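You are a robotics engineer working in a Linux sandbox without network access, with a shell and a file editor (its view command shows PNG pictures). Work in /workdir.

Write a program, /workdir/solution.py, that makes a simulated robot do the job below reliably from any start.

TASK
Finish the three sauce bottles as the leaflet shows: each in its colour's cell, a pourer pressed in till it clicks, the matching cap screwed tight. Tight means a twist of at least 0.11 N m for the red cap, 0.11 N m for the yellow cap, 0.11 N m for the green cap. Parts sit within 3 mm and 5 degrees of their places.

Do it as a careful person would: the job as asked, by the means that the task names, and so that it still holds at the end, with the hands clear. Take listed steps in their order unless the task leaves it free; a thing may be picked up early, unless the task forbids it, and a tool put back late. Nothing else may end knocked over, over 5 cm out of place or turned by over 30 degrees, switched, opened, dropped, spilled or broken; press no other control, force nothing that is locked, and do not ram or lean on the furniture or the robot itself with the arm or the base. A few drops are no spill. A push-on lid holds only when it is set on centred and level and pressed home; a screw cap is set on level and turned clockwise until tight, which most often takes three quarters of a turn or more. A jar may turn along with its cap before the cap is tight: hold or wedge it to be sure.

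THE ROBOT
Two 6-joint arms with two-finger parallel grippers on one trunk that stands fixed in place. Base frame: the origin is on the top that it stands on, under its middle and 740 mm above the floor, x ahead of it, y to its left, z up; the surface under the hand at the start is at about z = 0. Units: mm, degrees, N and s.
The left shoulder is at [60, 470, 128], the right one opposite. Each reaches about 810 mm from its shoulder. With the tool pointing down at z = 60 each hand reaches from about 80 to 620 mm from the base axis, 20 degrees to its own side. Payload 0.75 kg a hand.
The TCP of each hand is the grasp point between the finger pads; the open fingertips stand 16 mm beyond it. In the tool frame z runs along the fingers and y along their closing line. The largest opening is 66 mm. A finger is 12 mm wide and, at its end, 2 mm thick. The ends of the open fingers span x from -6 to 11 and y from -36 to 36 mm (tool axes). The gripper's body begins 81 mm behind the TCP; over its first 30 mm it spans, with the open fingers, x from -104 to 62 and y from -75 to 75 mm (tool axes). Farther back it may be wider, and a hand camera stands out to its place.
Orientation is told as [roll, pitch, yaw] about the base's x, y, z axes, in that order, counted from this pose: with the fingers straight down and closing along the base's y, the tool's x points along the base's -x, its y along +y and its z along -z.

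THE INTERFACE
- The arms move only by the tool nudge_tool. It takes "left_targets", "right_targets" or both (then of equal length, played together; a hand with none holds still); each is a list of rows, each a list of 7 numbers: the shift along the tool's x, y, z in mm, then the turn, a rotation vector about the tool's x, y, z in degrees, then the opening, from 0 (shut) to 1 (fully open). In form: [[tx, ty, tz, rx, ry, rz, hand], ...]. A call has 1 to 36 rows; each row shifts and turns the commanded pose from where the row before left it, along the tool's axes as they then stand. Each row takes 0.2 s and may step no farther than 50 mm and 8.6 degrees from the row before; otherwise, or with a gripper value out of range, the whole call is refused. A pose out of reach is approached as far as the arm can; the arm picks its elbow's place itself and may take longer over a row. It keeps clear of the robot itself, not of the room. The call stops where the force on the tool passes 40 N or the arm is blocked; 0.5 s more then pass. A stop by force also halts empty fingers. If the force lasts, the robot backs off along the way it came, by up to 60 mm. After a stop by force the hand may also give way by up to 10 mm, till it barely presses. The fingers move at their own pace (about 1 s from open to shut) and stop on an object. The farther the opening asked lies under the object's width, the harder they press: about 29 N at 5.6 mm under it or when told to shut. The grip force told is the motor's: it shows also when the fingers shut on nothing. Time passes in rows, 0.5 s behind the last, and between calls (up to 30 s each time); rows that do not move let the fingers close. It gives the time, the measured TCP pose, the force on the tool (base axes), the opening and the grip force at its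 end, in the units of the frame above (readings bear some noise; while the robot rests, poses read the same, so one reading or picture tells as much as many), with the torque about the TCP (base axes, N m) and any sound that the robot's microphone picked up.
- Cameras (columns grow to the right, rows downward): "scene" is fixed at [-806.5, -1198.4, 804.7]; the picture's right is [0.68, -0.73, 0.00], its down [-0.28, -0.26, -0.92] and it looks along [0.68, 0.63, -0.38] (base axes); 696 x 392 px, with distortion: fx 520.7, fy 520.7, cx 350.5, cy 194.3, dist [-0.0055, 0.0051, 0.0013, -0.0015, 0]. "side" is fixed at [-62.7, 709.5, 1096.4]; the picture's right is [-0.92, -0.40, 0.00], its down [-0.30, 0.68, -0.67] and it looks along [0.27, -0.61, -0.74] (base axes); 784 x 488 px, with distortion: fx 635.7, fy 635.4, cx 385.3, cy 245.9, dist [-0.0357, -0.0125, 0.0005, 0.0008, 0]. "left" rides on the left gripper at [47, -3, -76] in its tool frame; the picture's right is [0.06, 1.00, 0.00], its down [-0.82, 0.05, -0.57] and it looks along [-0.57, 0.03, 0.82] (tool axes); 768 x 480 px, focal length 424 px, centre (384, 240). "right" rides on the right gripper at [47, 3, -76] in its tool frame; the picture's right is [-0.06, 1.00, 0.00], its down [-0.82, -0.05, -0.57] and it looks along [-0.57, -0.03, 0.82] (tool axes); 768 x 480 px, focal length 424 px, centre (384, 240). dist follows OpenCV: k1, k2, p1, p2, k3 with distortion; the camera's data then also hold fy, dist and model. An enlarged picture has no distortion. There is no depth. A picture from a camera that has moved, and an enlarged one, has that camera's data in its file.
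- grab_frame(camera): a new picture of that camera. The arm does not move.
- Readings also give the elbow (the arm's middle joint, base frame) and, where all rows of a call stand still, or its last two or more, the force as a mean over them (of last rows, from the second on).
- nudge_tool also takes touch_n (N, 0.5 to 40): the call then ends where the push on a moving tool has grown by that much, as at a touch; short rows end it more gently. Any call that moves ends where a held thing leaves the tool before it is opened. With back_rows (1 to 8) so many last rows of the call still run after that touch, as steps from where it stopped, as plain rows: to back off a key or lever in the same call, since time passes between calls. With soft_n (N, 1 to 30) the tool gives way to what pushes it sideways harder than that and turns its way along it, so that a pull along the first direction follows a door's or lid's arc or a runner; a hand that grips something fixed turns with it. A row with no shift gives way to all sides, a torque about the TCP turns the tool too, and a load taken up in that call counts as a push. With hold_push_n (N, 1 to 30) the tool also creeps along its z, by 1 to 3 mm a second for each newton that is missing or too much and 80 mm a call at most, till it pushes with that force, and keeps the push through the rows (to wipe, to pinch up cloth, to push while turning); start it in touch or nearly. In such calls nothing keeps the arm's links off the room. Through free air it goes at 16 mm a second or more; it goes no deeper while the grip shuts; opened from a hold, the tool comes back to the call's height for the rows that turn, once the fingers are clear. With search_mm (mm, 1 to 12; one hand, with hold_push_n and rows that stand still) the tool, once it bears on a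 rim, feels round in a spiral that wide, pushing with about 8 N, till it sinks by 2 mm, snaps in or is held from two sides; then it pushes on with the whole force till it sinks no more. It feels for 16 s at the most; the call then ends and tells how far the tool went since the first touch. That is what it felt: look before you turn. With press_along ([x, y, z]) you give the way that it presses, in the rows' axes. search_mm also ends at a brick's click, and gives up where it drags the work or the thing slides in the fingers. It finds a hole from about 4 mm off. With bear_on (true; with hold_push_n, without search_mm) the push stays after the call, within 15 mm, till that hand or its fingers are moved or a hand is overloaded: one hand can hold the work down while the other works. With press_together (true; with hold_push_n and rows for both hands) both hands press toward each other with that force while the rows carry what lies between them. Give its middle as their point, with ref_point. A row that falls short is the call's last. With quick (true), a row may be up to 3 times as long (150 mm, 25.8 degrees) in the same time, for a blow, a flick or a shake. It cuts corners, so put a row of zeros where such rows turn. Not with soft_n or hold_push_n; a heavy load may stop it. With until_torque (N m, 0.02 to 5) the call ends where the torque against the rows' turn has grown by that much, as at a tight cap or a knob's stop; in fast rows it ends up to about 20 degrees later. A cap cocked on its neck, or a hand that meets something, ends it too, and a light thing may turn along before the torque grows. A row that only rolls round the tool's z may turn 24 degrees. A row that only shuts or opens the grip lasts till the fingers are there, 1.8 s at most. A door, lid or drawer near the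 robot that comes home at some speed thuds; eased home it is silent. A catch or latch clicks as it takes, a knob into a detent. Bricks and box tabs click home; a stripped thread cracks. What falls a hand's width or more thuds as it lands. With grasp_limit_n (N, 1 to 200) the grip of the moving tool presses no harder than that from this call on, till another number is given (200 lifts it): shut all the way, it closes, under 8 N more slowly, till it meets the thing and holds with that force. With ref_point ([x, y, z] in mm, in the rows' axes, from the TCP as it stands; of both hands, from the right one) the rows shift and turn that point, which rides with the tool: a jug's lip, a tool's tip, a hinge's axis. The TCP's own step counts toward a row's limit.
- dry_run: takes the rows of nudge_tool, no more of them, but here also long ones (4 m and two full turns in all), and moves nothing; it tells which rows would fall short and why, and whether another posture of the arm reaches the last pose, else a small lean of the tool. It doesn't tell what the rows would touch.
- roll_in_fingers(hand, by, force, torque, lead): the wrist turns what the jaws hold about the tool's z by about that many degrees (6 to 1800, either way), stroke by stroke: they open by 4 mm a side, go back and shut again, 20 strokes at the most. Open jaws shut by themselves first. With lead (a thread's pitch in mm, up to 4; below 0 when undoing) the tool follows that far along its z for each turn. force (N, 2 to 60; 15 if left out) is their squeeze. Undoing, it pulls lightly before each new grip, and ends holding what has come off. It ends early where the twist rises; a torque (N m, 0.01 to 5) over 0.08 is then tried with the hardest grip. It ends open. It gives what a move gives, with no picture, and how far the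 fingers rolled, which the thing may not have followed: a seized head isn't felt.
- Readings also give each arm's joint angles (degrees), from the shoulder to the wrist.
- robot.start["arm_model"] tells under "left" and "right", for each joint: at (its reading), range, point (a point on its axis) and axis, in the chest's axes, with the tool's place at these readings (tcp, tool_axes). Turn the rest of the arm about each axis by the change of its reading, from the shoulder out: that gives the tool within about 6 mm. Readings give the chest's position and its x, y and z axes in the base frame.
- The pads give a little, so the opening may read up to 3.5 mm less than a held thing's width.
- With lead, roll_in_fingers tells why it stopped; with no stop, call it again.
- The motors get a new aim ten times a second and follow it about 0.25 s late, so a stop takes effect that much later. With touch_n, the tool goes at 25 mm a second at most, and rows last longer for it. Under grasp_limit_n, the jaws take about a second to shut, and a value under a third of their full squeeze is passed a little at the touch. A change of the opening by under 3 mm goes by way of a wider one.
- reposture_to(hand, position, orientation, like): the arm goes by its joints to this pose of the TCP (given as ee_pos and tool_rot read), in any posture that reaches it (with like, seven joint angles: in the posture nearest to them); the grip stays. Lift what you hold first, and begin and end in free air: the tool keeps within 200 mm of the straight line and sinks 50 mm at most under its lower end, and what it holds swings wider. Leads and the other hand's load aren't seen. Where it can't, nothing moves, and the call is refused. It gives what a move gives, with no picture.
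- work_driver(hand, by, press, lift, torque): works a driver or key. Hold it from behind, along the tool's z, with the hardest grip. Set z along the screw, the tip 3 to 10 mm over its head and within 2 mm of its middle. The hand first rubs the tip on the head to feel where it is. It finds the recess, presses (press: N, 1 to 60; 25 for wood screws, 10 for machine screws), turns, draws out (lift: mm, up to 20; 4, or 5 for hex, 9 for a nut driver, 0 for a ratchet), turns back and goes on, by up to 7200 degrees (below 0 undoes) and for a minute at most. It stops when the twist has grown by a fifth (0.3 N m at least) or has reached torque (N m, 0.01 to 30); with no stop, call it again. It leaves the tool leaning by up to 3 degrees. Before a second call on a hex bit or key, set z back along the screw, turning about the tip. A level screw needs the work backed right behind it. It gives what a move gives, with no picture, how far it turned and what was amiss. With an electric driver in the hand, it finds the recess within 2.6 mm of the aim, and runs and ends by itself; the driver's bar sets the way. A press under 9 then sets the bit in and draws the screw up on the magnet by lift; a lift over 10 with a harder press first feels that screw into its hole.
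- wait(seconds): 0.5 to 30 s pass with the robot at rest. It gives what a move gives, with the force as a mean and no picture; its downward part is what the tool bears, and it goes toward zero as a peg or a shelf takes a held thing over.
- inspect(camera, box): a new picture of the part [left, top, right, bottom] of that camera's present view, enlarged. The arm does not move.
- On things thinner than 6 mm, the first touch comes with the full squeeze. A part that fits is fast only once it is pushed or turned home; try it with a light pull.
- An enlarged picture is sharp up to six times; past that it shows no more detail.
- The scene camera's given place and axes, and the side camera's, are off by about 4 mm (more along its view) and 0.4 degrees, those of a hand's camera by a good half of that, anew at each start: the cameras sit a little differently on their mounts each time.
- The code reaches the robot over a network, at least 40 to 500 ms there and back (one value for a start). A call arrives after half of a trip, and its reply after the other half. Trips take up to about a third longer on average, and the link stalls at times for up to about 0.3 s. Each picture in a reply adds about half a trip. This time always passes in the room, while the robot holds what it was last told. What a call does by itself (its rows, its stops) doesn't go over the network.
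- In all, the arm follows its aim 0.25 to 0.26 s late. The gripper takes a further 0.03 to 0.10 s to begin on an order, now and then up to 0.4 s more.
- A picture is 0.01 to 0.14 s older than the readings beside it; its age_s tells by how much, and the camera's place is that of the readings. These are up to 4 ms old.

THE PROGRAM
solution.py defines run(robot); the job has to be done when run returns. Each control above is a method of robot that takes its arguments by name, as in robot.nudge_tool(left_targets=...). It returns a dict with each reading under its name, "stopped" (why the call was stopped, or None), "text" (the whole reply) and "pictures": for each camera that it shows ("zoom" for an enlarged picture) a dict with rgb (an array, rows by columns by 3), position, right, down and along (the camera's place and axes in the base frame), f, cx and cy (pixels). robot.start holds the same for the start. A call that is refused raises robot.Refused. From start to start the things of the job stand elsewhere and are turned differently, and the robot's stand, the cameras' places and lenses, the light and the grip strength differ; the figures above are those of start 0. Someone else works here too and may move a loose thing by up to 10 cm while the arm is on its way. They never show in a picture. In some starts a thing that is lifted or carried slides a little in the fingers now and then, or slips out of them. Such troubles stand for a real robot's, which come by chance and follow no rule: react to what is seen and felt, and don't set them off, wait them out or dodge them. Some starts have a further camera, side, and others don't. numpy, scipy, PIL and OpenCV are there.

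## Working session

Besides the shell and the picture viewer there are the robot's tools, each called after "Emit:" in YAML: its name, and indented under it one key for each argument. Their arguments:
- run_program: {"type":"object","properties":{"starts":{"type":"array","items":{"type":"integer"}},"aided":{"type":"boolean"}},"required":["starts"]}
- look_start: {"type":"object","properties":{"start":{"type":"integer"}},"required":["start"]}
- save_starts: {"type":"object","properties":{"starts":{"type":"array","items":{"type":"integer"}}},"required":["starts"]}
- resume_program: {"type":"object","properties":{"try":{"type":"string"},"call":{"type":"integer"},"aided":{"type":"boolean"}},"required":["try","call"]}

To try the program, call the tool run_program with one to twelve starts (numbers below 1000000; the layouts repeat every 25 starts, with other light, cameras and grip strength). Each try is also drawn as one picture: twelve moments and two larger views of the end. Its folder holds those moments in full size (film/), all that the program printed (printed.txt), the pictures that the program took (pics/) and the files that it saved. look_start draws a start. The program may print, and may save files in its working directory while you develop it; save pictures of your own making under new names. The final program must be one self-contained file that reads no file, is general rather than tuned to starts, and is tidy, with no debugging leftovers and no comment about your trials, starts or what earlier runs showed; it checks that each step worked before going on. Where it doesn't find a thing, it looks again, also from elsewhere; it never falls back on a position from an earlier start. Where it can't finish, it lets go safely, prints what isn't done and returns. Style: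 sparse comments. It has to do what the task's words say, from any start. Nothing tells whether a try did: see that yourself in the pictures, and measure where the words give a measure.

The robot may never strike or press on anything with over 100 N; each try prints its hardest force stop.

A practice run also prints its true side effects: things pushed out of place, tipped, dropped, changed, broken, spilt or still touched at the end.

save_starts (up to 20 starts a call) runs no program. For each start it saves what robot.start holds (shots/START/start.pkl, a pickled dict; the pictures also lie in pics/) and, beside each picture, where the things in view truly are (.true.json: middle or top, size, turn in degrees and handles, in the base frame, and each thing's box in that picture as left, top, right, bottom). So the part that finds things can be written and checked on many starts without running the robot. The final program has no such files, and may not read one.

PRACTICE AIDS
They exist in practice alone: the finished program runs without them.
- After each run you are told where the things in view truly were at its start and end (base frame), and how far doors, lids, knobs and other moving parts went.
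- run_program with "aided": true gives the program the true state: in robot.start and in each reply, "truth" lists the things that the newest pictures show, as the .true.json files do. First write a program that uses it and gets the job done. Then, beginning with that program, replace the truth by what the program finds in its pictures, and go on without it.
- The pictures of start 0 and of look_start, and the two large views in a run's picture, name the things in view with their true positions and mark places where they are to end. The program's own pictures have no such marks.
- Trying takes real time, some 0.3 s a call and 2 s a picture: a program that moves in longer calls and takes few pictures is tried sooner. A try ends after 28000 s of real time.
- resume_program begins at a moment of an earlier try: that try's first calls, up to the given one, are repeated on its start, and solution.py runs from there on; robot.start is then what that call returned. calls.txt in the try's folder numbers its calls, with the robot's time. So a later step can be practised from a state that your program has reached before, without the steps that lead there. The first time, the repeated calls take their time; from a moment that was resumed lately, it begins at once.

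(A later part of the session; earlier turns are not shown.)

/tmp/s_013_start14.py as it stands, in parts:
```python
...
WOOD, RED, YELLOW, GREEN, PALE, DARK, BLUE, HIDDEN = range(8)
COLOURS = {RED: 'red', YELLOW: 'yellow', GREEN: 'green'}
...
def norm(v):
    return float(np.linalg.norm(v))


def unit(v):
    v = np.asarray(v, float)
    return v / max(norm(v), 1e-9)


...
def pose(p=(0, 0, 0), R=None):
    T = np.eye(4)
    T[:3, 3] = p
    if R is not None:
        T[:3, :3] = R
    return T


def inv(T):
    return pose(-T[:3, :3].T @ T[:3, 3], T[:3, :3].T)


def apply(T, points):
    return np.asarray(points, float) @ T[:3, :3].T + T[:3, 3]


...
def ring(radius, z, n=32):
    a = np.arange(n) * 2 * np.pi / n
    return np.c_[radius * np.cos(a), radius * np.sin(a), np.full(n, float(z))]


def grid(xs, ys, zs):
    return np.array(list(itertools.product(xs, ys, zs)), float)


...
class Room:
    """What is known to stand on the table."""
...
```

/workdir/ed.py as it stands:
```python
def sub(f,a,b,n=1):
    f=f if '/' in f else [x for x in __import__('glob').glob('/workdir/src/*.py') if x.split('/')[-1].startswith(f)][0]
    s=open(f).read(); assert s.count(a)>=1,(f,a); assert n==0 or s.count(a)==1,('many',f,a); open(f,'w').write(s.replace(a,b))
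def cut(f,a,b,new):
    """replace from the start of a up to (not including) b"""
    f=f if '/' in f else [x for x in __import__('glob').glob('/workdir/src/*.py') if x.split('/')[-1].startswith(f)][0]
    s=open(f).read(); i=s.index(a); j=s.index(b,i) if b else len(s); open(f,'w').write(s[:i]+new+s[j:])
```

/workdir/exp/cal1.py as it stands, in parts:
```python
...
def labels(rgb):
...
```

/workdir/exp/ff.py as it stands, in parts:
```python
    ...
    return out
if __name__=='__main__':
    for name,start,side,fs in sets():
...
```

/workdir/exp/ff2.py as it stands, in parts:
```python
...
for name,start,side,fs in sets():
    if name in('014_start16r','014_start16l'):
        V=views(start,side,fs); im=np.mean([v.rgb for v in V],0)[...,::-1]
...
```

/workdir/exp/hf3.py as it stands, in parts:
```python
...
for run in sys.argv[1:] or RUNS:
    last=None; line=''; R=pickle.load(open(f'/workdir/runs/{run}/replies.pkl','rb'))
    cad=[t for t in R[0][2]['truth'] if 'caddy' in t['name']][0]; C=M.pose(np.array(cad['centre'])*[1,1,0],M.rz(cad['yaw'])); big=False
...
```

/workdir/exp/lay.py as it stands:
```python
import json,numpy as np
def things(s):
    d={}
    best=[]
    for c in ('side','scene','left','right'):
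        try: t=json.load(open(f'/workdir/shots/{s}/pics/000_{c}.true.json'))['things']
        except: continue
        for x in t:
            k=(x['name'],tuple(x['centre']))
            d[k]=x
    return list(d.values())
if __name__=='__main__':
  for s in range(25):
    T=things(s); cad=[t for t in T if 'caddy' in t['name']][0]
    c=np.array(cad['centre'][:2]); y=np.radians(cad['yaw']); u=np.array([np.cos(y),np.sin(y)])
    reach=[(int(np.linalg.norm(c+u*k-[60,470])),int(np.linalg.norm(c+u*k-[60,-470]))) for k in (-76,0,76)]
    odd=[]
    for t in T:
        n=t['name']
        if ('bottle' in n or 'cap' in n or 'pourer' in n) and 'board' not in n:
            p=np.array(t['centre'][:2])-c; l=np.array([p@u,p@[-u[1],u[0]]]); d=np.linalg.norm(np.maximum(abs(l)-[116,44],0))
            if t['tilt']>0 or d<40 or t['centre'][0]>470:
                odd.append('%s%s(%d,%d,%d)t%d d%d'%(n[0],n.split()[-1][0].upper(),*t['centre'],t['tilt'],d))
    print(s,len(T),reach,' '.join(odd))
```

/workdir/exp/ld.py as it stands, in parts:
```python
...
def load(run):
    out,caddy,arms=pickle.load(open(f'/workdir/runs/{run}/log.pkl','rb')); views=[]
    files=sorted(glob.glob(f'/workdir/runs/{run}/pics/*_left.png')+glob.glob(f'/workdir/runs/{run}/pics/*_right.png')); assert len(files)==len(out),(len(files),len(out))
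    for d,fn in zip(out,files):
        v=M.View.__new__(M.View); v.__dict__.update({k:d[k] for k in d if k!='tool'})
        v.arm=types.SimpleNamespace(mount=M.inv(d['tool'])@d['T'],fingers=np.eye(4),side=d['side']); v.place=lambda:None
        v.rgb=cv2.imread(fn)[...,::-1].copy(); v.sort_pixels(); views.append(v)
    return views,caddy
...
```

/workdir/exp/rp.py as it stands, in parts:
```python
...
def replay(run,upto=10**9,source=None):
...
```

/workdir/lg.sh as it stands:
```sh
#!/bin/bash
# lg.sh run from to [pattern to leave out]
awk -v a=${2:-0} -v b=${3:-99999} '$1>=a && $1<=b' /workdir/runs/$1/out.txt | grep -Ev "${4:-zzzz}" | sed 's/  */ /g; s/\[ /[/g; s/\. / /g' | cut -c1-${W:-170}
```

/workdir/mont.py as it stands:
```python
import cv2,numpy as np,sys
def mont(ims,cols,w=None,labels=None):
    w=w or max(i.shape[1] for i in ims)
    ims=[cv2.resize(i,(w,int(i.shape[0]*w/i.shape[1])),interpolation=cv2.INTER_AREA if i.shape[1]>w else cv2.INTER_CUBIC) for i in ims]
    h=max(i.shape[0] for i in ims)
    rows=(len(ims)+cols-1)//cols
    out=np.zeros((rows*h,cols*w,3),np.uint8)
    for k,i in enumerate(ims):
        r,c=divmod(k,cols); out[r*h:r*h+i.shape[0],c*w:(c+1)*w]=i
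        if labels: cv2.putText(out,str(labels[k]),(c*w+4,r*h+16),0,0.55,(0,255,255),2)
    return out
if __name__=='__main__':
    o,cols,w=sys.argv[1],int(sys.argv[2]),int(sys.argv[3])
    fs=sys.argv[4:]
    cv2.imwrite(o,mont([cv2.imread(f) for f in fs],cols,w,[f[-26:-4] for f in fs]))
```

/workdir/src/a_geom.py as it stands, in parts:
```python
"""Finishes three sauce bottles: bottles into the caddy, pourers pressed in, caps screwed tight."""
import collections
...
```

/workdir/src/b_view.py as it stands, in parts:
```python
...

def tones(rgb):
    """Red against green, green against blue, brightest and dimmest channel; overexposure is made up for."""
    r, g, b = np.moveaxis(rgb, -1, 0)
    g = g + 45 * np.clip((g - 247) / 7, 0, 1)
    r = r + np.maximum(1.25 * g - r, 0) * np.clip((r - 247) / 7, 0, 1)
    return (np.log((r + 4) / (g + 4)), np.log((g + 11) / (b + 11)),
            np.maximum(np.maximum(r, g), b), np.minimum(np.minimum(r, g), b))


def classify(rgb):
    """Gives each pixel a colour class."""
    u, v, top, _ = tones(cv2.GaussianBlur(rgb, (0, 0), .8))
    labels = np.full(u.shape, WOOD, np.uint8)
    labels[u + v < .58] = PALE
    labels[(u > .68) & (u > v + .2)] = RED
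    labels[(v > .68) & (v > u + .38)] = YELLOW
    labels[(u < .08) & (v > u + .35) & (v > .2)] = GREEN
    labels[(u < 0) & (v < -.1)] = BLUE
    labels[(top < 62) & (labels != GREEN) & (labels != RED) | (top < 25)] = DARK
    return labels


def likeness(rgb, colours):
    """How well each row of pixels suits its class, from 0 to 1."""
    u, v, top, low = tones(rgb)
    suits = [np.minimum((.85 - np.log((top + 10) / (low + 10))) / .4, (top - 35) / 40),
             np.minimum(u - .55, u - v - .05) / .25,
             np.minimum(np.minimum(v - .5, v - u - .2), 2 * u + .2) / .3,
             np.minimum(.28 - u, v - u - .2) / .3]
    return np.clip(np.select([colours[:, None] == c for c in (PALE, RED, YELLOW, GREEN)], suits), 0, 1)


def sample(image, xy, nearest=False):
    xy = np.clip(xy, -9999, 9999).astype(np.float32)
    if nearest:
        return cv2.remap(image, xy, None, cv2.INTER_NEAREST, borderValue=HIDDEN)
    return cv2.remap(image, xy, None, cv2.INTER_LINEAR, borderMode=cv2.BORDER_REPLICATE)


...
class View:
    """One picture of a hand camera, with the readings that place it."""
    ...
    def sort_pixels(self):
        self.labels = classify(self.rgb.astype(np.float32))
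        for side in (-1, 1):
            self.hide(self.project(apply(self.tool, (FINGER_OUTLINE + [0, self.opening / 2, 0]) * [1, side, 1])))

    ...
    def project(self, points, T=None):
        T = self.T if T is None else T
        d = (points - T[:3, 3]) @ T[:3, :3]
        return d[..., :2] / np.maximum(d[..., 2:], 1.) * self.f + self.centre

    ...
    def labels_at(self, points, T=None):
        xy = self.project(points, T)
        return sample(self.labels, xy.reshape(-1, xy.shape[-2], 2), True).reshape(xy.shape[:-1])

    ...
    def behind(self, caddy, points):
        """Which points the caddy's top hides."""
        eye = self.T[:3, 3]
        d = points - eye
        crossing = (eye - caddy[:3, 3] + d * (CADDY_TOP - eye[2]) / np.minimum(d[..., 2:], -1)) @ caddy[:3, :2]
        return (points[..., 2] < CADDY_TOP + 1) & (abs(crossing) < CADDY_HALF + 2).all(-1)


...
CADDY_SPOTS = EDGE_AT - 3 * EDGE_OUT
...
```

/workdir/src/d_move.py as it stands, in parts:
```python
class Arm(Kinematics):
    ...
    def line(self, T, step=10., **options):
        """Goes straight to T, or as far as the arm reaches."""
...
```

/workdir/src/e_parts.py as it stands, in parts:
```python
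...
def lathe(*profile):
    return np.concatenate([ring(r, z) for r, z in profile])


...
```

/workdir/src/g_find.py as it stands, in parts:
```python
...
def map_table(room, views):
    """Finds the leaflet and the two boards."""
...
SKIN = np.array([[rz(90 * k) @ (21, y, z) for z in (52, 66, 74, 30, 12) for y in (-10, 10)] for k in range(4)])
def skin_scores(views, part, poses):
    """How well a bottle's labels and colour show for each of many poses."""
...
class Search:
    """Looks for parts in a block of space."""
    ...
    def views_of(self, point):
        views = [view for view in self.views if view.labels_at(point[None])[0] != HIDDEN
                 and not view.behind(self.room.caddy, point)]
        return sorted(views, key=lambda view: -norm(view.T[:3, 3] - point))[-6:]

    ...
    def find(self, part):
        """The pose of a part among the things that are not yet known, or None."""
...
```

```bash
cd /workdir; W=150 ./lg.sh 015_start15 0 140 'fit held|caddy |NONE|^ *[0-9]+ +[0-9]+ +\. |truth' | head -40; ls runs/015_start15/z*best* | head -4; python3 - <<'E'
import cv2,glob,numpy as np
fs=sorted(glob.glob('runs/015_start15/z*best*'))[:3]
cv2.imwrite('v/a.jpg',cv2.resize(np.vstack([cv2.imread(f)[:,:768*3] for f in fs]),None,fx=.7,fy=.7,interpolation=cv2.INTER_AREA))
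E
```

```text
 0 0 > survey
 38 62 > calibrate left
 52 83 > calibrate right
 61 103 > find rcap
 61 103 < find T[211.9 -469.7 -0.9] z[-1 -1 100.] 
 61 103 > find ycap
 61 103 < find T[215.3 -347.8 -0.6] z[0 2 100.] 
 61 103 > find gcap
 61 103 < find T[211.6 -198.5 -1.2] z[0 0 100.] 
 61 103 > find rbottle
 61 103 < find T[318.2 48 20.4] z[1 -100 1.] cpu 6
 61 103 > find ybottle
 61 103 < find T[246.8 10.6 -0.9] z[-0 -1 100.] 
 61 103 > find gbottle
 61 103 > find rpourer
 61 103 < find T[276.2 -87.6 0.9] z[-3 -7 100.] 
 61 103 > find ypourer
 61 103 < find T[310.5 -314.4 11.5] z[1 9 100.] 
 61 103 > find gpourer
 61 103 < find T[401.8 -390.1 11.8] z[-5 10 99.] 
 61 103 < next_part ybottle[247 10 55.] t0 
 61 103 > finish ybottle[247 10 55.] t0
 61 103 > advance ybottle[247 10 55.] t0
 61 103 < choose [right hold(slant 0 w 42 [3.5 0 68.7]) T[248.7 13.1 67.8] z[0 1 -100.]] 
 61 103 > examine right ybottle[247 10 55.] t0
 67 142 best bottle ('0.54', array([1.5, -1.5, -0.1, -0.4, -0.1, 0.1]), 'T[248.3 9.1 -1 ] z[-0 0 100.]')
 67 142 < examine [v63 v65 v67] 
 67 142 < choose [right hold(slant 0 w 42 [3.5 0 68.7]) T[250 12 67.7] z[0 -0 -100.]] 
 67 142 > take right ybottle[248 9 55.] t0 hold(slant 0 w 42 [3.5 0 68.7]) T[250 12 67.7] z[0 -0 -100.] [v63 v65 v67]
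 69 147 fit bottle 4 share 0.55 last 0.47 [-0 0.2 0.4 -0 0 0.1]
 71 152 settle 2 [0.6 -0.2 1.5 0 -0.4 0.1]
 73 157 > lift right
 75 159 hold T[3.6 -0.3 67.2] z[0 0 -100.]
 75 159 < lift v75 
 75 159 > enter right T[392.5 -132.3 79.5] z[-0 -0 -100.]
 75 159 > line_up right T[392.5 -132.3 79.5] z[-0 -0 -100.]
 76 159 hold T[3.5 -0.3 67.2] z[1 0 -100.]
 78 164 hold T[3.5 -0.4 67.2] z[1 0 -100.]
 78 164 < sight_place T[391.8 -136.4 12.7] z[-0 -0 100.] 
 80 167 hold T[3.5 -0.3 67.2] z[1 0 -100.]
runs/015_start15/z0067_best.jpg
runs/015_start15/z0109_best.jpg
runs/015_start15/z0130_best.jpg
runs/015_start15/z0150_best.jpg
```

View /workdir/v/a.jpg

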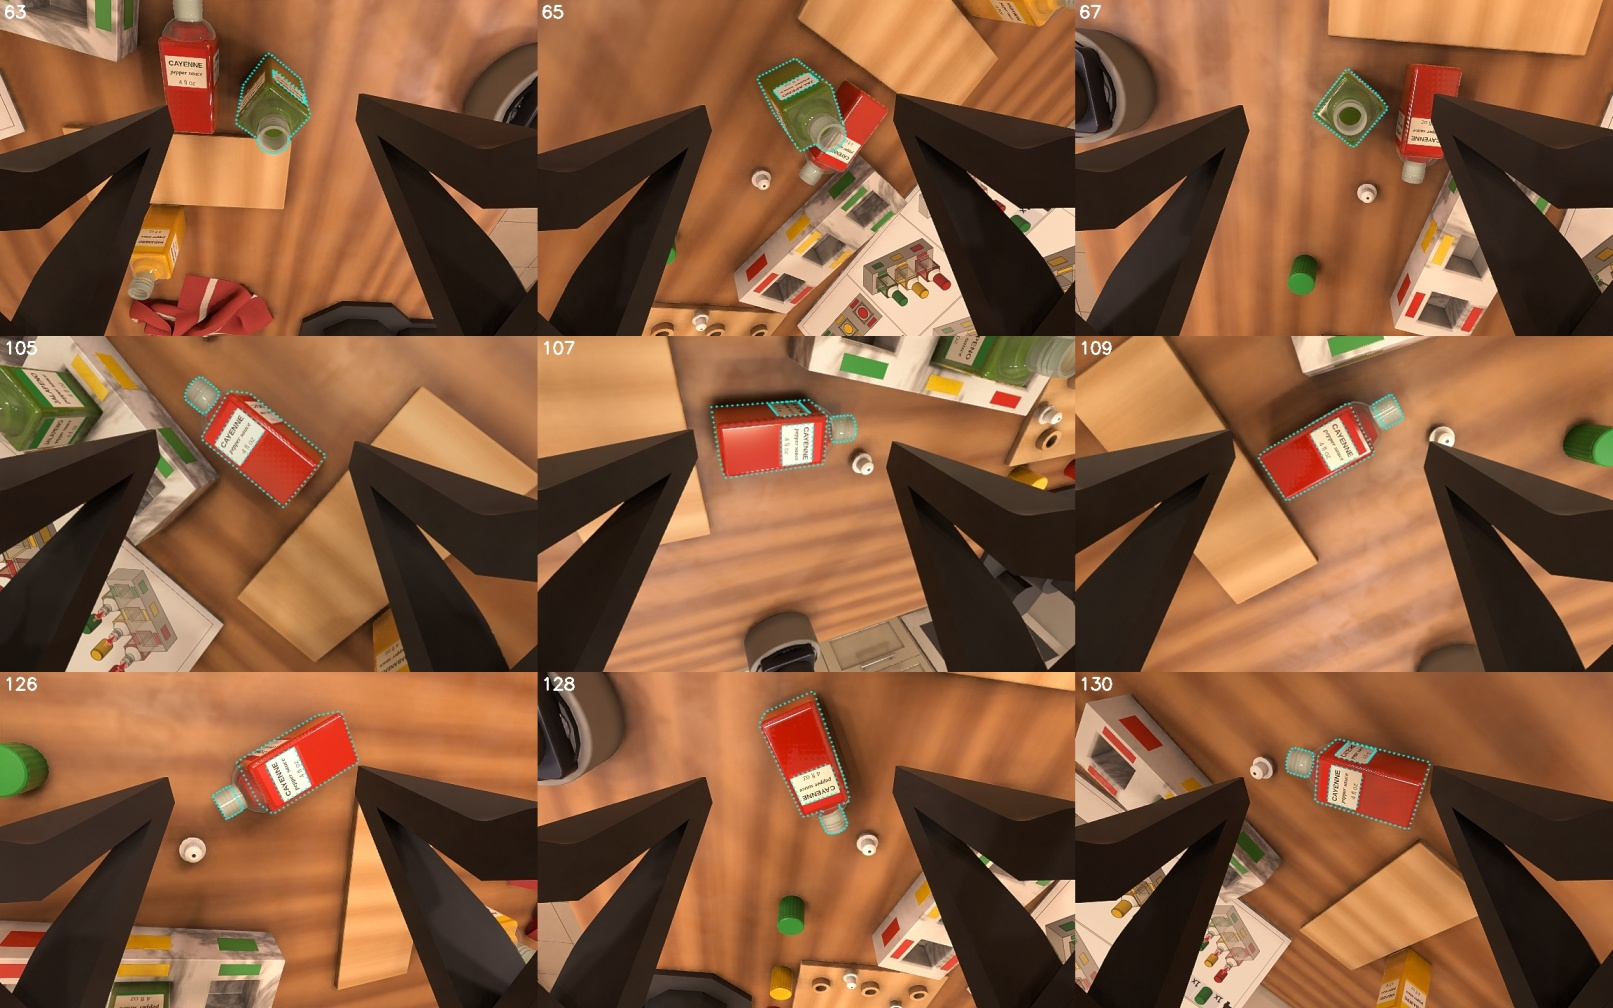

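```bash
cd /workdir; cat > exp/sv.py <<'E'
"""dump the survey of runs: /tmp/sv_RUN.pkl"""
from rp import *
import re
for run in sys.argv[1:]:
    if os.path.exists('/tmp/sv_%s.pkl'%run): continue
    n=[int(l.split()[0]) for l in open(f'/workdir/runs/{run}/out.txt') if '> find ' in l][0]
    M,job,views=replay(run,n)
    out={n:dict(T=v.T,tool=v.tool,f=v.f,centre=v.centre,opening=v.opening,png=cv2.imencode('.png',v.rgb[...,::-1])[1],side=v.arm.side,over_caddy=v.over_caddy) for n,v in views.items()}
    truth={}
    for _,_,r in pickle.load(open(f'/workdir/runs/{run}/replies.pkl','rb'))[:n+1]:
        for t in r.get('truth') or []: truth[t['name'],tuple(np.round(t['centre'],-1))]=t
    pickle.dump((out,job.room.caddy,[(p.shape.name,p.cell,p.T) for p in job.room.parts],list(truth.values())),open('/tmp/sv_%s.pkl'%run,'wb'))
E
export OMP_NUM_THREADS=1; R=$(ls runs | grep -E '^(015|014|013_start(1|4|9|14)$|012_start(10|17|20))'); echo $R | wc -w; (time (echo $R | xargs -n1 -P2 python3 exp/sv.py)) 2>&1 | tail -5; ls /tmp/sv_* | wc -l
```

```text
26

real	6m14.386s
user	11m35.501s
sys	0m17.459s
26
```

```bash
cd /workdir; cat >> exp/ld.py <<'E'
SV=sorted(f[8:-4] for f in glob.glob('/tmp/sv_*.pkl'))
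def load4(run):
    out,caddy,parts,truth=pickle.load(open('/tmp/sv_%s.pkl'%run,'rb')); views=[]
    for n,d in out.items():
        v=M.View.__new__(M.View); v.__dict__.update({k:d[k] for k in d if k not in('tool','png')}); v.n=n
        v.arm=types.SimpleNamespace(mount=M.inv(d['tool'])@d['T'],fingers=np.eye(4),side=d['side']); v.place=lambda:None
        v.rgb=cv2.imdecode(d['png'],1)[...,::-1].copy(); views.append(v)
    return views,caddy,parts,truth
E
cat > exp/col.py <<'E'
from ld import *
def uv(px):
    if len(px)<6: return '     -     '
    u,v,top,_=M.tones(np.array(px,np.float32)); return '%5.2f %5.2f'%(np.median(u),np.median(v))
print('run        white        wood        markY       markG       botR        botY        botG       capG')
for run in SV:
    views,caddy,parts,truth=load4(run)
    if run=='014_start16': continue
    P={(n,c):T for n,c,T in parts}
    if run=='015_start15': P['bottle',3]=P['bottle',2]; P['bottle',2]=None
    for side in('left','right'):
        px={k:[] for k in 'w wood mY mG b1 b2 b3 c3'.split()}
        for v in views:
            if v.side!=side: continue
            v.sort_pixels()
            def add(k,pts):
                ok=v.labels_at(pts)!=M.HIDDEN
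                px[k]+=list(M.sample(v.rgb,v.project(pts)[None])[0][ok])
            px['wood']+=list(v.rgb[::40,::40][v.labels[::40,::40]==M.WOOD])
            if v.over_caddy is not None:
                C=v.T@M.inv(v.over_caddy)
                for k,c in(('w',M.PALE),('mY',M.YELLOW),('mG',M.GREEN)): add(k,M.apply(C,M.CADDY_SPOTS[M.EDGE_CLASS==c]))
            for c in(1,2,3):
                T=P['bottle',c]
                if T is None: continue
                for f in range(4):
                    pts=M.apply(T,M.SKIN[f]); out=T[:3,:3]@(M.SKIN[f].mean(0)*[1,1,0]/21)
                    if M.unit(v.T[:3,3]-pts[0])@out>.3: add('b%d'%c,pts[6:])
            if P['cap',3] is not None: add('c3',M.apply(P['cap',3],M.ring(4,17,4)))
        print('%-6s'%(run[2:].replace('_start','s')+side[0]),'|'.join(uv(px[k]) for k in px))
E
OMP_NUM_THREADS=1 python3 exp/col.py
```

```text
run        white        wood        markY       markG       botR        botY        botG       capG
2s10l   0.08  0.17| 0.37  0.47| 0.13  0.76|-0.52  0.75| 1.12  0.78| 0.44  1.28| 0.03  1.28|-0.63  0.88
2s10r   0.13  0.19| 0.41  0.49| 0.17  0.88|-0.63  0.87| 1.22  0.78| 0.51  2.18| 0.05  1.30|-0.56  0.86
2s17l   0.22  0.17| 0.40  0.48| 0.22  0.71|-0.50  0.75| 0.94  0.69| 0.55  1.86| 0.08  1.16|-0.52  0.92
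2s17r   0.13  0.15| 0.42  0.46| 0.17  0.89|-0.52  0.77| 1.23  0.71|     -     | 0.18  1.08|-0.60  0.83
2s20l   0.06  0.13| 0.40  0.45| 0.12  0.84|-0.57  0.78| 1.20  0.72| 0.52  1.95| 0.17  1.10|-0.40  0.82
2s20r   0.17  0.17| 0.44  0.47| 0.22  0.78|-0.52  0.78|     -     | 0.56  2.03| 0.18  1.17|-0.43  0.84
3s1l    0.14  0.17| 0.44  0.47| 0.29  1.52|-0.53  0.74| 1.27  0.72| 0.52  1.74| 0.14  1.12|-0.51  0.65
3s1r    0.12  0.17| 0.41  0.46| 0.23  1.32|-0.62  0.80| 1.32  0.74| 0.50  1.65| 0.11  1.20|-0.63  0.74
3s14l   0.08  0.15| 0.36  0.45| 0.21  1.37|-0.83  0.85| 1.17  0.61| 0.35  1.48| 0.05  1.08|-0.64  0.88
3s14r   0.17  0.19| 0.46  0.49| 0.31  1.44|-0.50  0.78| 1.30  0.84| 0.39  1.16| 0.09  1.15|-0.40  0.80
3s4l    0.22  0.17| 0.36  0.43| 0.22  0.93|-0.69  0.79| 1.13  0.72| 0.49  1.71| 0.20  0.92|-0.66  0.89
3s4r    0.15  0.17| 0.44  0.48| 0.23  1.12|-0.59  0.74| 1.36  0.75| 0.56  1.41| 0.15  1.13|-0.72  0.89
3s9l    0.10  0.18| 0.43  0.51| 0.13  0.79|-0.62  0.88| 1.23  0.74| 0.37  1.16|-0.03  0.98|-0.25  0.76
3s9r    0.07  0.16| 0.38  0.48| 0.15  0.92|-0.46  0.65| 1.25  0.76| 0.34  1.16|-0.04  0.61|-0.64  0.83
4s0l    0.22  0.18| 0.46  0.51| 0.22  0.68|-0.56  0.82| 0.89  0.58| 0.55  2.17|-0.01  0.96|-0.41  0.72
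4s0r    0.22  0.20| 0.44  0.50| 0.22  0.85|-0.60  0.85| 1.01  0.61| 0.51  2.28|-0.02  0.98|-0.57  0.88
4s12l   0.13  0.16| 0.42  0.45| 0.22  1.08|-0.56  0.78| 0.89  0.73| 0.49  1.10| 0.24  0.98|-0.49  0.93
4s12r   0.17  0.19| 0.46  0.48| 0.30  1.35|-0.55  0.80| 1.31  0.74| 0.61  1.92| 0.32  1.15|-0.63  0.79
4s13l   0.12  0.16| 0.45  0.49| 0.19  0.92|-0.53  0.79| 1.14  0.74| 0.41  1.26| 0.27  1.07|-0.53  0.91
4s13r   0.19  0.19| 0.43  0.48| 0.22  1.11|-0.57  0.82| 1.16  0.73| 0.44  1.21| 0.18  1.20|-0.47  0.84
4s2l    0.22  0.17| 0.43  0.46| 0.22  0.86|-0.70  0.86| 1.02  0.61| 0.52  1.38| 0.23  1.09|-0.55  0.86
4s2r    0.14  0.24| 0.43  0.54| 0.24  1.20|-0.47  0.72| 1.02  0.66| 0.51  2.10| 0.10  1.25|-0.66  0.93
4s3l    0.10  0.14| 0.40  0.45| 0.17  0.95|-0.73  0.84| 1.11  0.66| 0.50  1.89|-0.17  1.11|-0.49  0.92
4s3r    0.13  0.15| 0.41  0.43| 0.26  1.36|-0.66  0.80| 1.19  0.63| 0.51  1.56|     -     |-0.44  0.81
4s5l    0.19  0.18| 0.44  0.49| 0.22  1.00|-0.50  0.79| 0.78  0.57| 0.43  1.73| 0.06  1.25|-0.59  0.94
4s5r    0.10  0.14| 0.39  0.44| 0.23  1.29|-0.61  0.70|     -     |     -     | 0.08  1.10|-0.67  0.88
4s7l    0.14  0.18| 0.46  0.50| 0.15  0.84|-0.58  0.85| 1.12  0.39| 0.53  1.25|-0.07  1.06|-0.70  0.85
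4s7r    0.16  0.16| 0.45  0.46| 0.22  1.00|-0.62  0.81|     -     | 0.59  1.97| 0.19  1.10|-0.53  0.71
5s11l   0.22  0.16| 0.38  0.46| 0.22  0.78|-0.61  0.79| 0.90  0.70| 0.47  1.82|-0.11  1.00|-0.55  0.90
5s11r   0.16  0.17| 0.42  0.47| 0.19  0.86|-0.50  0.80| 1.09  0.73| 0.55  2.02|-0.04  1.07|-0.55  0.86
5s15l   0.14  0.15| 0.44  0.47| 0.22  1.09|-0.54  0.77| 1.09  0.31|     -     | 0.27  1.10|-0.48  0.94
5s15r   0.21  0.17| 0.46  0.46| 0.25  1.18|-0.50  0.77| 1.24  0.51|     -     | 0.33  0.98|-0.40  0.85
5s16l   0.15  0.17| 0.42  0.48| 0.20  0.93|-0.52  0.78| 1.19  0.73| 0.52  1.93| 0.24  0.81|-0.54  0.96
5s16r   0.19  0.18| 0.44  0.49| 0.22  1.23|-0.57  0.80| 1.22  0.75| 0.50  2.02| 0.15  0.93|-0.50  0.79
5s18l   0.17  0.19| 0.37  0.47| 0.22  0.95|-0.58  0.74| 1.09  0.67| 0.32  1.34| 0.15  0.82|-0.61  0.88
5s18r   0.09  0.13| 0.38  0.43| 0.20  1.15|-0.75  0.84| 1.19  0.66| 0.32  1.17| 0.07  0.91|-0.64  0.80
5s19l   0.22  0.16| 0.38  0.47| 0.22  0.63|-0.50  0.73| 1.06  0.69| 0.23  0.97| 0.13  1.03|-0.64  0.88
5s19r   0.17  0.18| 0.42  0.49| 0.22  0.78|-0.48  0.78| 1.03  0.67| 0.34  1.09| 0.10  0.96|-0.65  0.86
5s21l   0.21  0.19| 0.48  0.50| 0.22  0.90|-0.61  0.88| 0.85  0.55| 0.43  1.21| 0.25  1.12|-0.37  0.99
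5s21r   0.17  0.16| 0.42  0.46| 0.22  1.16|-0.51  0.76| 1.07  0.65| 0.40  1.42| 0.11  0.94|-0.35  0.76
5s22l   0.16  0.17| 0.41  0.47| 0.21  0.86|-0.53  0.79| 1.09  0.72| 0.54  1.56|-0.09  1.11|-0.46  0.70
5s22r   0.13  0.14| 0.43  0.46| 0.21  1.07|-0.55  0.76| 1.22  0.69| 0.47  1.28| 0.07  1.05|-0.55  0.79
5s23l   0.13  0.15| 0.39  0.44| 0.18  0.67|-0.68  0.83| 1.20  0.71| 0.48  1.99| 0.09  1.21|-0.54  0.90
5s23r   0.22  0.15| 0.43  0.45| 0.22  0.77|-0.46  0.74| 1.24  0.75| 0.49  1.70| 0.10  1.17|-0.68  0.83
5s24l   0.16  0.20| 0.44  0.51| 0.22  1.17|-0.51  0.81| 0.95  0.65| 0.61  1.61|-0.08  1.00|-0.47  1.01
5s24r   0.11  0.18| 0.39  0.46| 0.23  1.17|-0.66  0.81| 1.28  0.76| 0.53  1.59|-0.12  1.25|-0.60  0.80
5s6l    0.10  0.17| 0.39  0.47| 0.23  1.43|-0.64  0.78| 1.02  0.30| 0.48  1.67| 0.14  1.05|-0.71  0.81
5s6r    0.11  0.18| 0.40  0.48| 0.23  1.24|-0.65  0.82|     -     | 0.51  1.70| 0.12  1.19|-0.61  0.89
5s8l    0.07  0.11| 0.37  0.42| 0.21  1.13|-0.73  0.75| 1.10  0.66| 0.46  1.56| 0.08  0.37|-0.77  0.77
5s8r    0.12  0.16| 0.41  0.46| 0.24  1.26|-0.52  0.68| 1.22  0.69| 0.51  1.33| 0.09  0.38|-0.66  0.87
```

```bash
cd /workdir; cat > exp/col2.py <<'E'
from ld import *
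import collections
D=collections.defaultdict(list); tiles=collections.defaultdict(list)
for run in SV:
    views,caddy,parts,truth=load4(run)
    if run=='014_start16': continue
    P={(n,c):T for n,c,T in parts}
    if run=='015_start15': P['bottle',3]=P['bottle',2]; P['bottle',2]=None
    for v in views: v.sort_pixels()
    for c in(1,2,3):
        T=P['bottle',c]
        if T is None: continue
        best=None
        for v in views:
            for face in M.FACES:
                F=T@M.pose(R=face); cos=M.unit(v.T[:3,3]-M.apply(F,(0,45,21)))@F[:3,2]
                pts=M.apply(F,M.grid(np.arange(-20,21),np.arange(90,-1,-1),[21])).reshape(41,91,3).transpose(1,0,2)
                d=M.norm(v.T[:3,3]-T[:3,3])
                if cos>.3 and (v.labels_at(pts)!=M.HIDDEN).all() and not v.behind(caddy,pts).any() and d<520:
                    im=M.sample(v.rgb,v.project(pts)); D[run,c].append((cos,d,im))
pickle.dump(dict(D),open('/tmp/faces.pkl','wb'))
rows=[]
for c in(2,3):
    for k in(0,-1):
        rows.append(np.hstack([sorted(D[r,cc],key=lambda x:-x[0]/x[1])[k if k==0 else len(D[r,cc])//2][2] for r,cc in D if cc==c][:24]))
w=min(r.shape[1] for r in rows)
cv2.imwrite('v/a.jpg',cv2.resize(np.vstack([r[:,:w] for r in rows])[...,::-1],None,fx=1.7,fy=1.7))
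E
OMP_NUM_THREADS=1 python3 exp/col2.py
```

```text
(no output)
```

View /workdir/v/a.jpg

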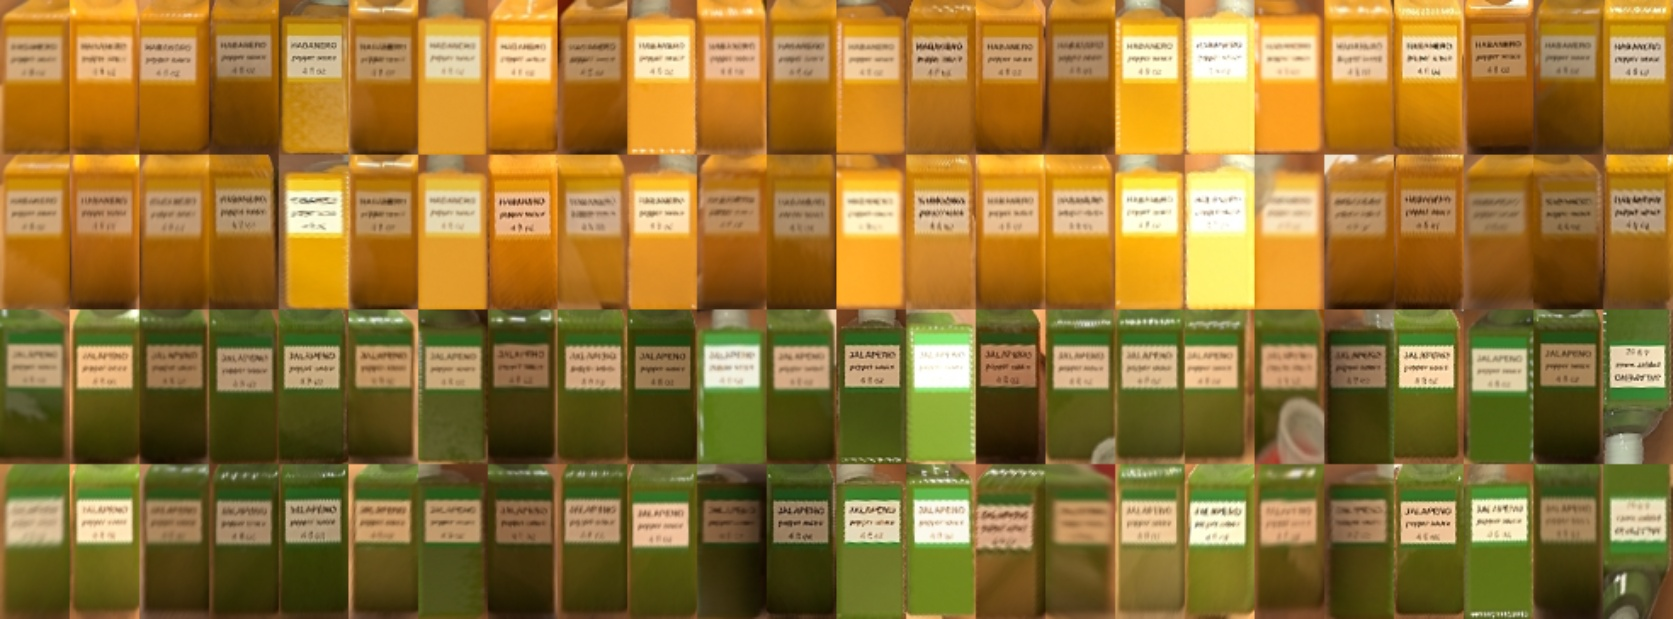

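```bash
cd /workdir; cat > exp/col3.py <<'E'
from ld import *
import matplotlib
E
cat > exp/col3.py <<'E'
from ld import *
D=pickle.load(open('/tmp/faces.pkl','rb'))
can=np.full((600,1500,3),255,np.uint8); C={1:(0,0,255),2:(0,170,230),3:(0,140,0)}
for (run,c),L in D.items():
    rs=[]
    for cos,d,im in L:
        im=im.astype(float); lab=np.percentile(im[90-67:90-46,8:33].reshape(-1,3),70,0); body=np.median(im[90-40:90-25,8:33].reshape(-1,3),0)
        r=np.log((body+8)/(lab+8)); rs.append(r); cv2.circle(can,(int(600+r[0]*300),int(100-r[1]*250)),2,C[c],-1)
        for p in im[10:85:8,10:31:10].reshape(-1,3):
            u,v,top,_=M.tones(p[None].astype(np.float32))
            if c>1 and v[0]>u[0]+.35: cv2.circle(can,(int(1000+u[0]*500),int(590-top[0]*2)),1,C[c],-1)
    r=np.median(rs,0); cv2.circle(can,(int(600+r[0]*300),int(100-r[1]*250)),6,(0,0,0),1)
for run in SV[::2]:
    views,caddy,parts,truth=load4(run); T=[T for n,c,T in parts if (n,c)==('cap',2)][0]
    for v in views:
        v.sort_pixels(); pts=M.apply(T,M.lathe((9,8),(9,18),(9,28)))[::5]
        for p in M.sample(v.rgb,v.project(pts)[None])[0][v.labels_at(pts)==M.YELLOW]:
            u,_,top,_=M.tones(p[None].astype(np.float32)); cv2.circle(can,(int(1000+u[0]*500),int(590-top[0]*2)),1,(255,0,0),-1)
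for u in(0,.2,.4,.6): cv2.line(can,(int(1000+u*500),0),(int(1000+u*500),600),(128,)*3)
for t in(50,100,150,200): cv2.line(can,(800,590-2*t),(1500,590-2*t),(128,)*3)
for x in(0,-.5,-1,-1.5): cv2.line(can,(int(600+x*300),0),(int(600+x*300),600),(128,)*3); cv2.line(can,(0,int(100-x*250)),(700,int(100-x*250)),(128,)*3)
cv2.imwrite('v/a.png',can)
E
OMP_NUM_THREADS=1 python3 exp/col3.py
```

```text
(no output)
```

View /workdir/v/a.png

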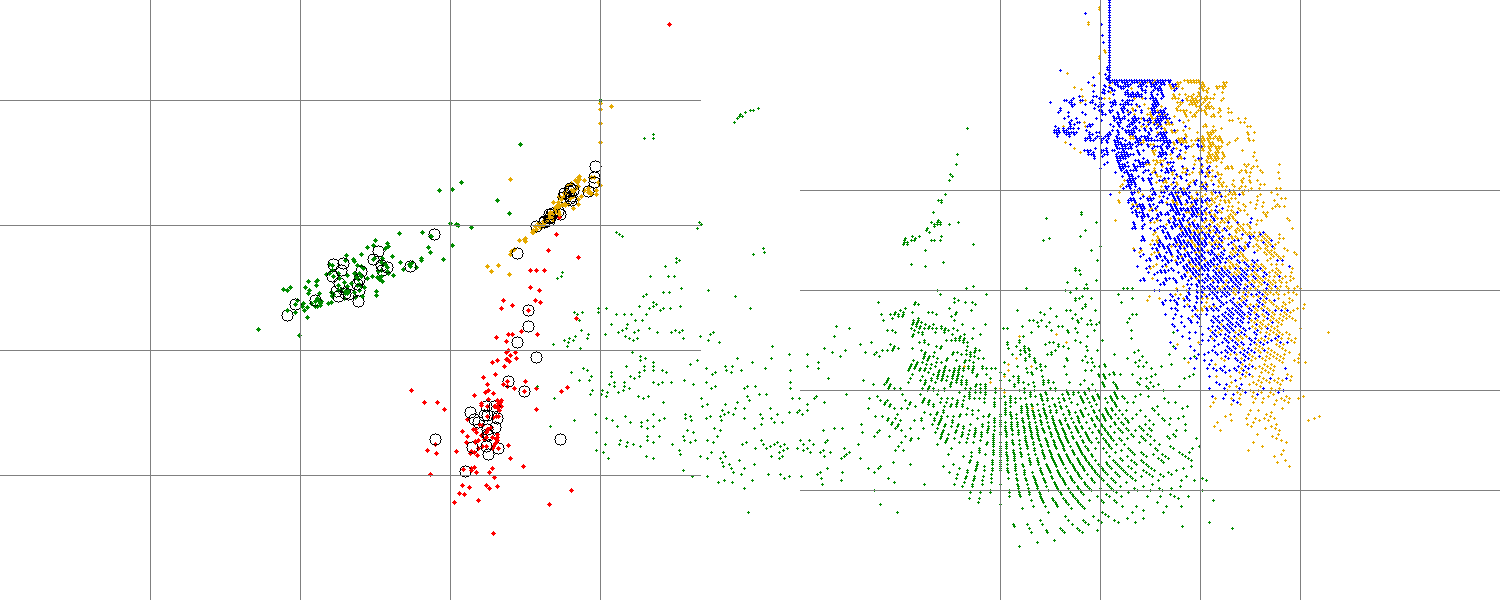

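```bash
cd /workdir; cat > exp/fs.py <<'E'
"""search on all stored surveys"""
from ld import *
def survey(run):
    views,caddy,parts,truth=load4(run)
    for v in views: v.sort_pixels()
    views=[v for v in views if v.n<=int([l.split()[0] for l in open(f'/workdir/runs/{run}/out.txt') if '> calibrate' in l][0])]
    room=M.Room(); room.caddy=caddy; M.map_table(room,views); S=M.Search(room,views,M.TABLE_LOW,M.TABLE_HIGH)
    tc=[t for t in truth if 'caddy' in t['name']][0]; off=caddy[:3,3]-tc['centre']; off[2]=0; s=''
    best0=M.best_fit; last={}
    def bf(vs,part,g,r):
        f=best0(vs,part,g,r)
        if f: last[id(f['T'])]=f
        return f
    M.best_fit=bf
    for part in room.parts:
        part.loose=S.find(part)
        if part.loose is None: s+=' NONE'; continue
        name={'bottle':M.COLOURS[part.cell]+' sauce bottle','cap':M.COLOURS[part.cell]+' cap','pourer':'white pourer'}[part.shape.name]
        t=min([t for t in truth if t['name']==name],key=lambda t:M.norm(part.centre-off-t['centre']))
        e=M.norm(part.centre-off-t['centre']); s+=' %2.0f'%(100*last[id(part.loose)]['share'])+('!%d'%e if e>12 else '')
        if part.shape is M.BOTTLE:
            vs=S.views_of(part.centre); sc=[]
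            for c in(1,2,3): sc.append(M.skin_scores(vs,types.SimpleNamespace(colour=c,room=room),part.T[None])[0])
            s+='(%.2f/%.2f)'%(sc[part.cell-1],max(sc[:part.cell-1]+sc[part.cell:]))
    M.best_fit=best0
    return '%-5s'%run[2:].replace('_start','s')+s
if __name__=='__main__':
    import multiprocessing as mp
    with mp.Pool(2) as p:
        for s in p.imap(survey,[r for r in SV if r!='014_start16']): print(s,flush=True)
E
export OMP_NUM_THREADS=1; python3 exp/fs.py > /tmp/fs0.txt; python3 - <<'E'
from ed import *
cut('a','def tones(rgb):','def sample(image','''def tones(rgb):
    """Red against green, green against blue, brightest and dimmest channel; overexposure is made up for."""
    r, g, b = np.moveaxis(rgb, -1, 0)
    g = g + 45 * np.clip((g - 247) / 7, 0, 1)
    r = r + np.maximum(1.25 * g - r, 0) * np.clip((r - 247) / 7, 0, 1)
    return (np.log((r + 4) / (g + 4)), np.log((g + 11) / (b + 11)),
            np.maximum(np.maximum(r, g), b), np.minimum(np.minimum(r, g), b))


def amber(u, top):
    """Above zero for yellow, below for green; green sauce in the shade comes near to yellow in hue."""
    return u - np.maximum(.52 - top / 520, .08)


def classify(rgb):
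    """Gives each pixel a colour class."""
    u, v, top, _ = tones(cv2.GaussianBlur(rgb, (0, 0), .8))
    labels = np.full(u.shape, WOOD, np.uint8)
    labels[u + v < .58] = PALE
    labels[(u > .68) & (u > v + .2)] = RED
    labels[(v > .68) & (v > u + .38)] = YELLOW
    labels[(amber(u, top) < 0) & (v > u + .35) & (v > .2)] = GREEN
    labels[(u < 0) & (v < -.1)] = BLUE
    labels[(top < 62) & (labels != GREEN) & (labels != RED) | (top < 25)] = DARK
    return labels


def likeness(rgb, colours):
    """How well each row of pixels suits its class, from 0 to 1."""
    u, v, top, low = tones(rgb)
    suits = [np.minimum((.85 - np.log((top + 10) / (low + 10))) / .4, (top - 35) / 40),
             np.minimum(u - .55, u - v - .05) / .25,
             np.minimum(np.minimum(v - .5, v - u - .2), 2 * amber(u, top) + .36) / .3,
             np.minimum(.2 - amber(u, top), v - u - .2) / .3]
    return np.clip(np.select([colours[:, None] == c for c in (PALE, RED, YELLOW, GREEN)], suits), 0, 1)


''')
E
python3 exp/fs.py > /tmp/fs1.txt; paste -d'|' /tmp/fs0.txt <(cut -c6- /tmp/fs1.txt)
```

```text
2s10  84 77 85 60(0.17/0.00) 70(0.53/0.00) 64(0.39/0.00) 68 67 72| 84 77 85 60(0.17/0.00) 70(0.53/0.00) 64(0.39/0.00) 68 67 72
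2s17  82 80 85 57(0.11/0.00) 69(0.39/0.00) 62(0.24/0.00) 71 72 71| 82 80 85 57(0.11/0.00) 69(0.39/0.00) 62(0.24/0.00) 71 72 71
2s20  88 89 86 70(0.52/0.00) 69(0.70/0.00) 58(0.00/0.00) 72 75 74| 88 89 86 70(0.52/0.00) 69(0.70/0.00) 58(0.00/0.00) 72 75 74
3s1   88 78 81 73(0.73/0.00) 70(0.74/0.00) 59(0.13/0.00) 70 71 63| 88 78 81 73(0.73/0.00) 70(0.74/0.00) 59(0.13/0.00) 70 71 63
3s14  89 88 87 71(0.78/0.00) 75(0.84/0.00) 70(0.48/0.00) 64 64 59| 89 88 87 71(0.78/0.00) 75(0.84/0.00) 70(0.48/0.00) 64 64 59
3s4   87 84 89 64(0.62/0.00) 62(0.27/0.00) 55(0.00/0.00) 67 71 72| 87 84 89 64(0.62/0.00) 62(0.27/0.00) 55(0.00/0.00) 67 71 72
3s9   88 85 81 73(0.44/0.00) 77(0.37/0.00) 65(0.64/0.00) 70 60 67| 88 85 81 73(0.44/0.00) 77(0.37/0.00) 65(0.64/0.00) 70 60 67
4s0   87 85 83 66(0.24/0.00) 72(0.65/0.00) 70(0.43/0.00) 77 74 62| 87 85 83 66(0.24/0.00) 72(0.65/0.00) 70(0.43/0.00) 77 74 62
4s12  89 88 85 73(0.35/0.00) 73(0.44/0.00) 56(0.01/0.00) 81 73 46| 89 88 85 73(0.35/0.00) 73(0.44/0.00) 56(0.01/0.00) 81 73 46
4s13  85 83 86 70(0.28/0.00) 73(0.62/0.00) 59(0.02/0.00) 74 68 68| 85 83 86 70(0.28/0.00) 73(0.62/0.00) 59(0.02/0.00) 74 68 68
4s2   87 87 88 65(0.13/0.00) 62(0.42/0.00) 61(0.14/0.00) 71 61 63| 87 87 88 65(0.13/0.00) 62(0.42/0.00) 61(0.14/0.00) 71 61 63
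4s3   86 86 85 68(0.58/0.00) 76(0.75/0.00) 67(0.43/0.00) 66 55 52| 86 86 85 68(0.58/0.00) 76(0.75/0.00) 67(0.43/0.00) 66 55 52
4s5   87 86 88 60(0.13/0.00) 71(0.74/0.00) 66(0.31/0.00) 65 71 64| 87 86 88 60(0.13/0.00) 71(0.74/0.00) 66(0.31/0.00) 65 71 64
4s7   82 83 83 72(0.65/0.00) 64(0.48/0.00) 71(0.54/0.00) 70 69 66| 82 83 83 72(0.65/0.00) 64(0.48/0.00) 71(0.54/0.00) 70 69 66
5s11  85 81 86 66(0.50/0.00) 72(0.70/0.00) 59(0.35/0.03) 71 70 66| 85 81 86 66(0.50/0.00) 72(0.70/0.00) 59(0.35/0.03) 71 70 66
5s15  74 77 75 68(0.49/0.00) 74!224(0.00/0.00) NONE 73 64 67| 74 77 75 68(0.49/0.00) 74!224(0.00/0.00) NONE 73 64 67
5s16  88 86 86 64(0.28/0.00) 71(0.65/0.00) 58(0.12/0.00) 78 64 67| 88 86 86 64(0.28/0.00) 71(0.65/0.00) 58(0.12/0.00) 78 64 67
5s18  86 87 85 65(0.68/0.00) 70(0.68/0.00) 61(0.18/0.00) 70 69 57| 86 87 85 65(0.68/0.00) 70(0.68/0.00) 61(0.18/0.00) 70 69 57
5s19  86 84 85 64(0.49/0.00) 74(0.61/0.00) 62(0.12/0.00) 69 72 67| 86 84 85 64(0.49/0.00) 74(0.61/0.00) 62(0.12/0.00) 69 72 67
5s21  78 86 83 63(0.43/0.00) 72(0.59/0.00) 56(0.00/0.00) 71 66 66| 78 86 83 63(0.43/0.00) 72(0.59/0.00) 56(0.00/0.00) 71 66 66
5s22  85 82 88 64(0.17/0.00) 70(0.57/0.00) 64(0.39/0.00) 73 71 70| 85 82 88 64(0.17/0.00) 70(0.57/0.00) 64(0.39/0.00) 73 71 70
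5s23  84 82 89 70(0.76/0.00) 72(0.47/0.00) 64(0.23/0.00) 60 68 67| 84 82 89 70(0.76/0.00) 72(0.47/0.00) 64(0.23/0.00) 60 68 67
5s24  76 83 88 66(0.20/0.00) 61(0.18/0.00) 68(0.75/0.00) 68 69 72| 76 83 88 66(0.20/0.00) 61(0.18/0.00) 68(0.75/0.00) 68 69 72
5s6   88 84 85 75(0.75/0.00) 69(0.68/0.00) 64(0.06/0.00) 72 71 66| 88 84 85 75(0.75/0.00) 69(0.68/0.00) 64(0.06/0.00) 72 71 66
5s8   85 85 84 60(0.72/0.00) 76(0.65/0.00) 48(0.20/0.00) 68 69 58| 85 85 84 60(0.72/0.00) 76(0.65/0.00) 48(0.20/0.00) 68 69 58Traceback (most recent call last):
  File "<stdin>", line 2, in <module>
  File "/workdir/ed.py", line 7, in cut
    s=open(f).read(); i=s.index(a); j=s.index(b,i) if b else len(s); open(f,'w').write(s[:i]+new+s[j:])
                        ~~~~~~~^^^
ValueError: substring not found
```

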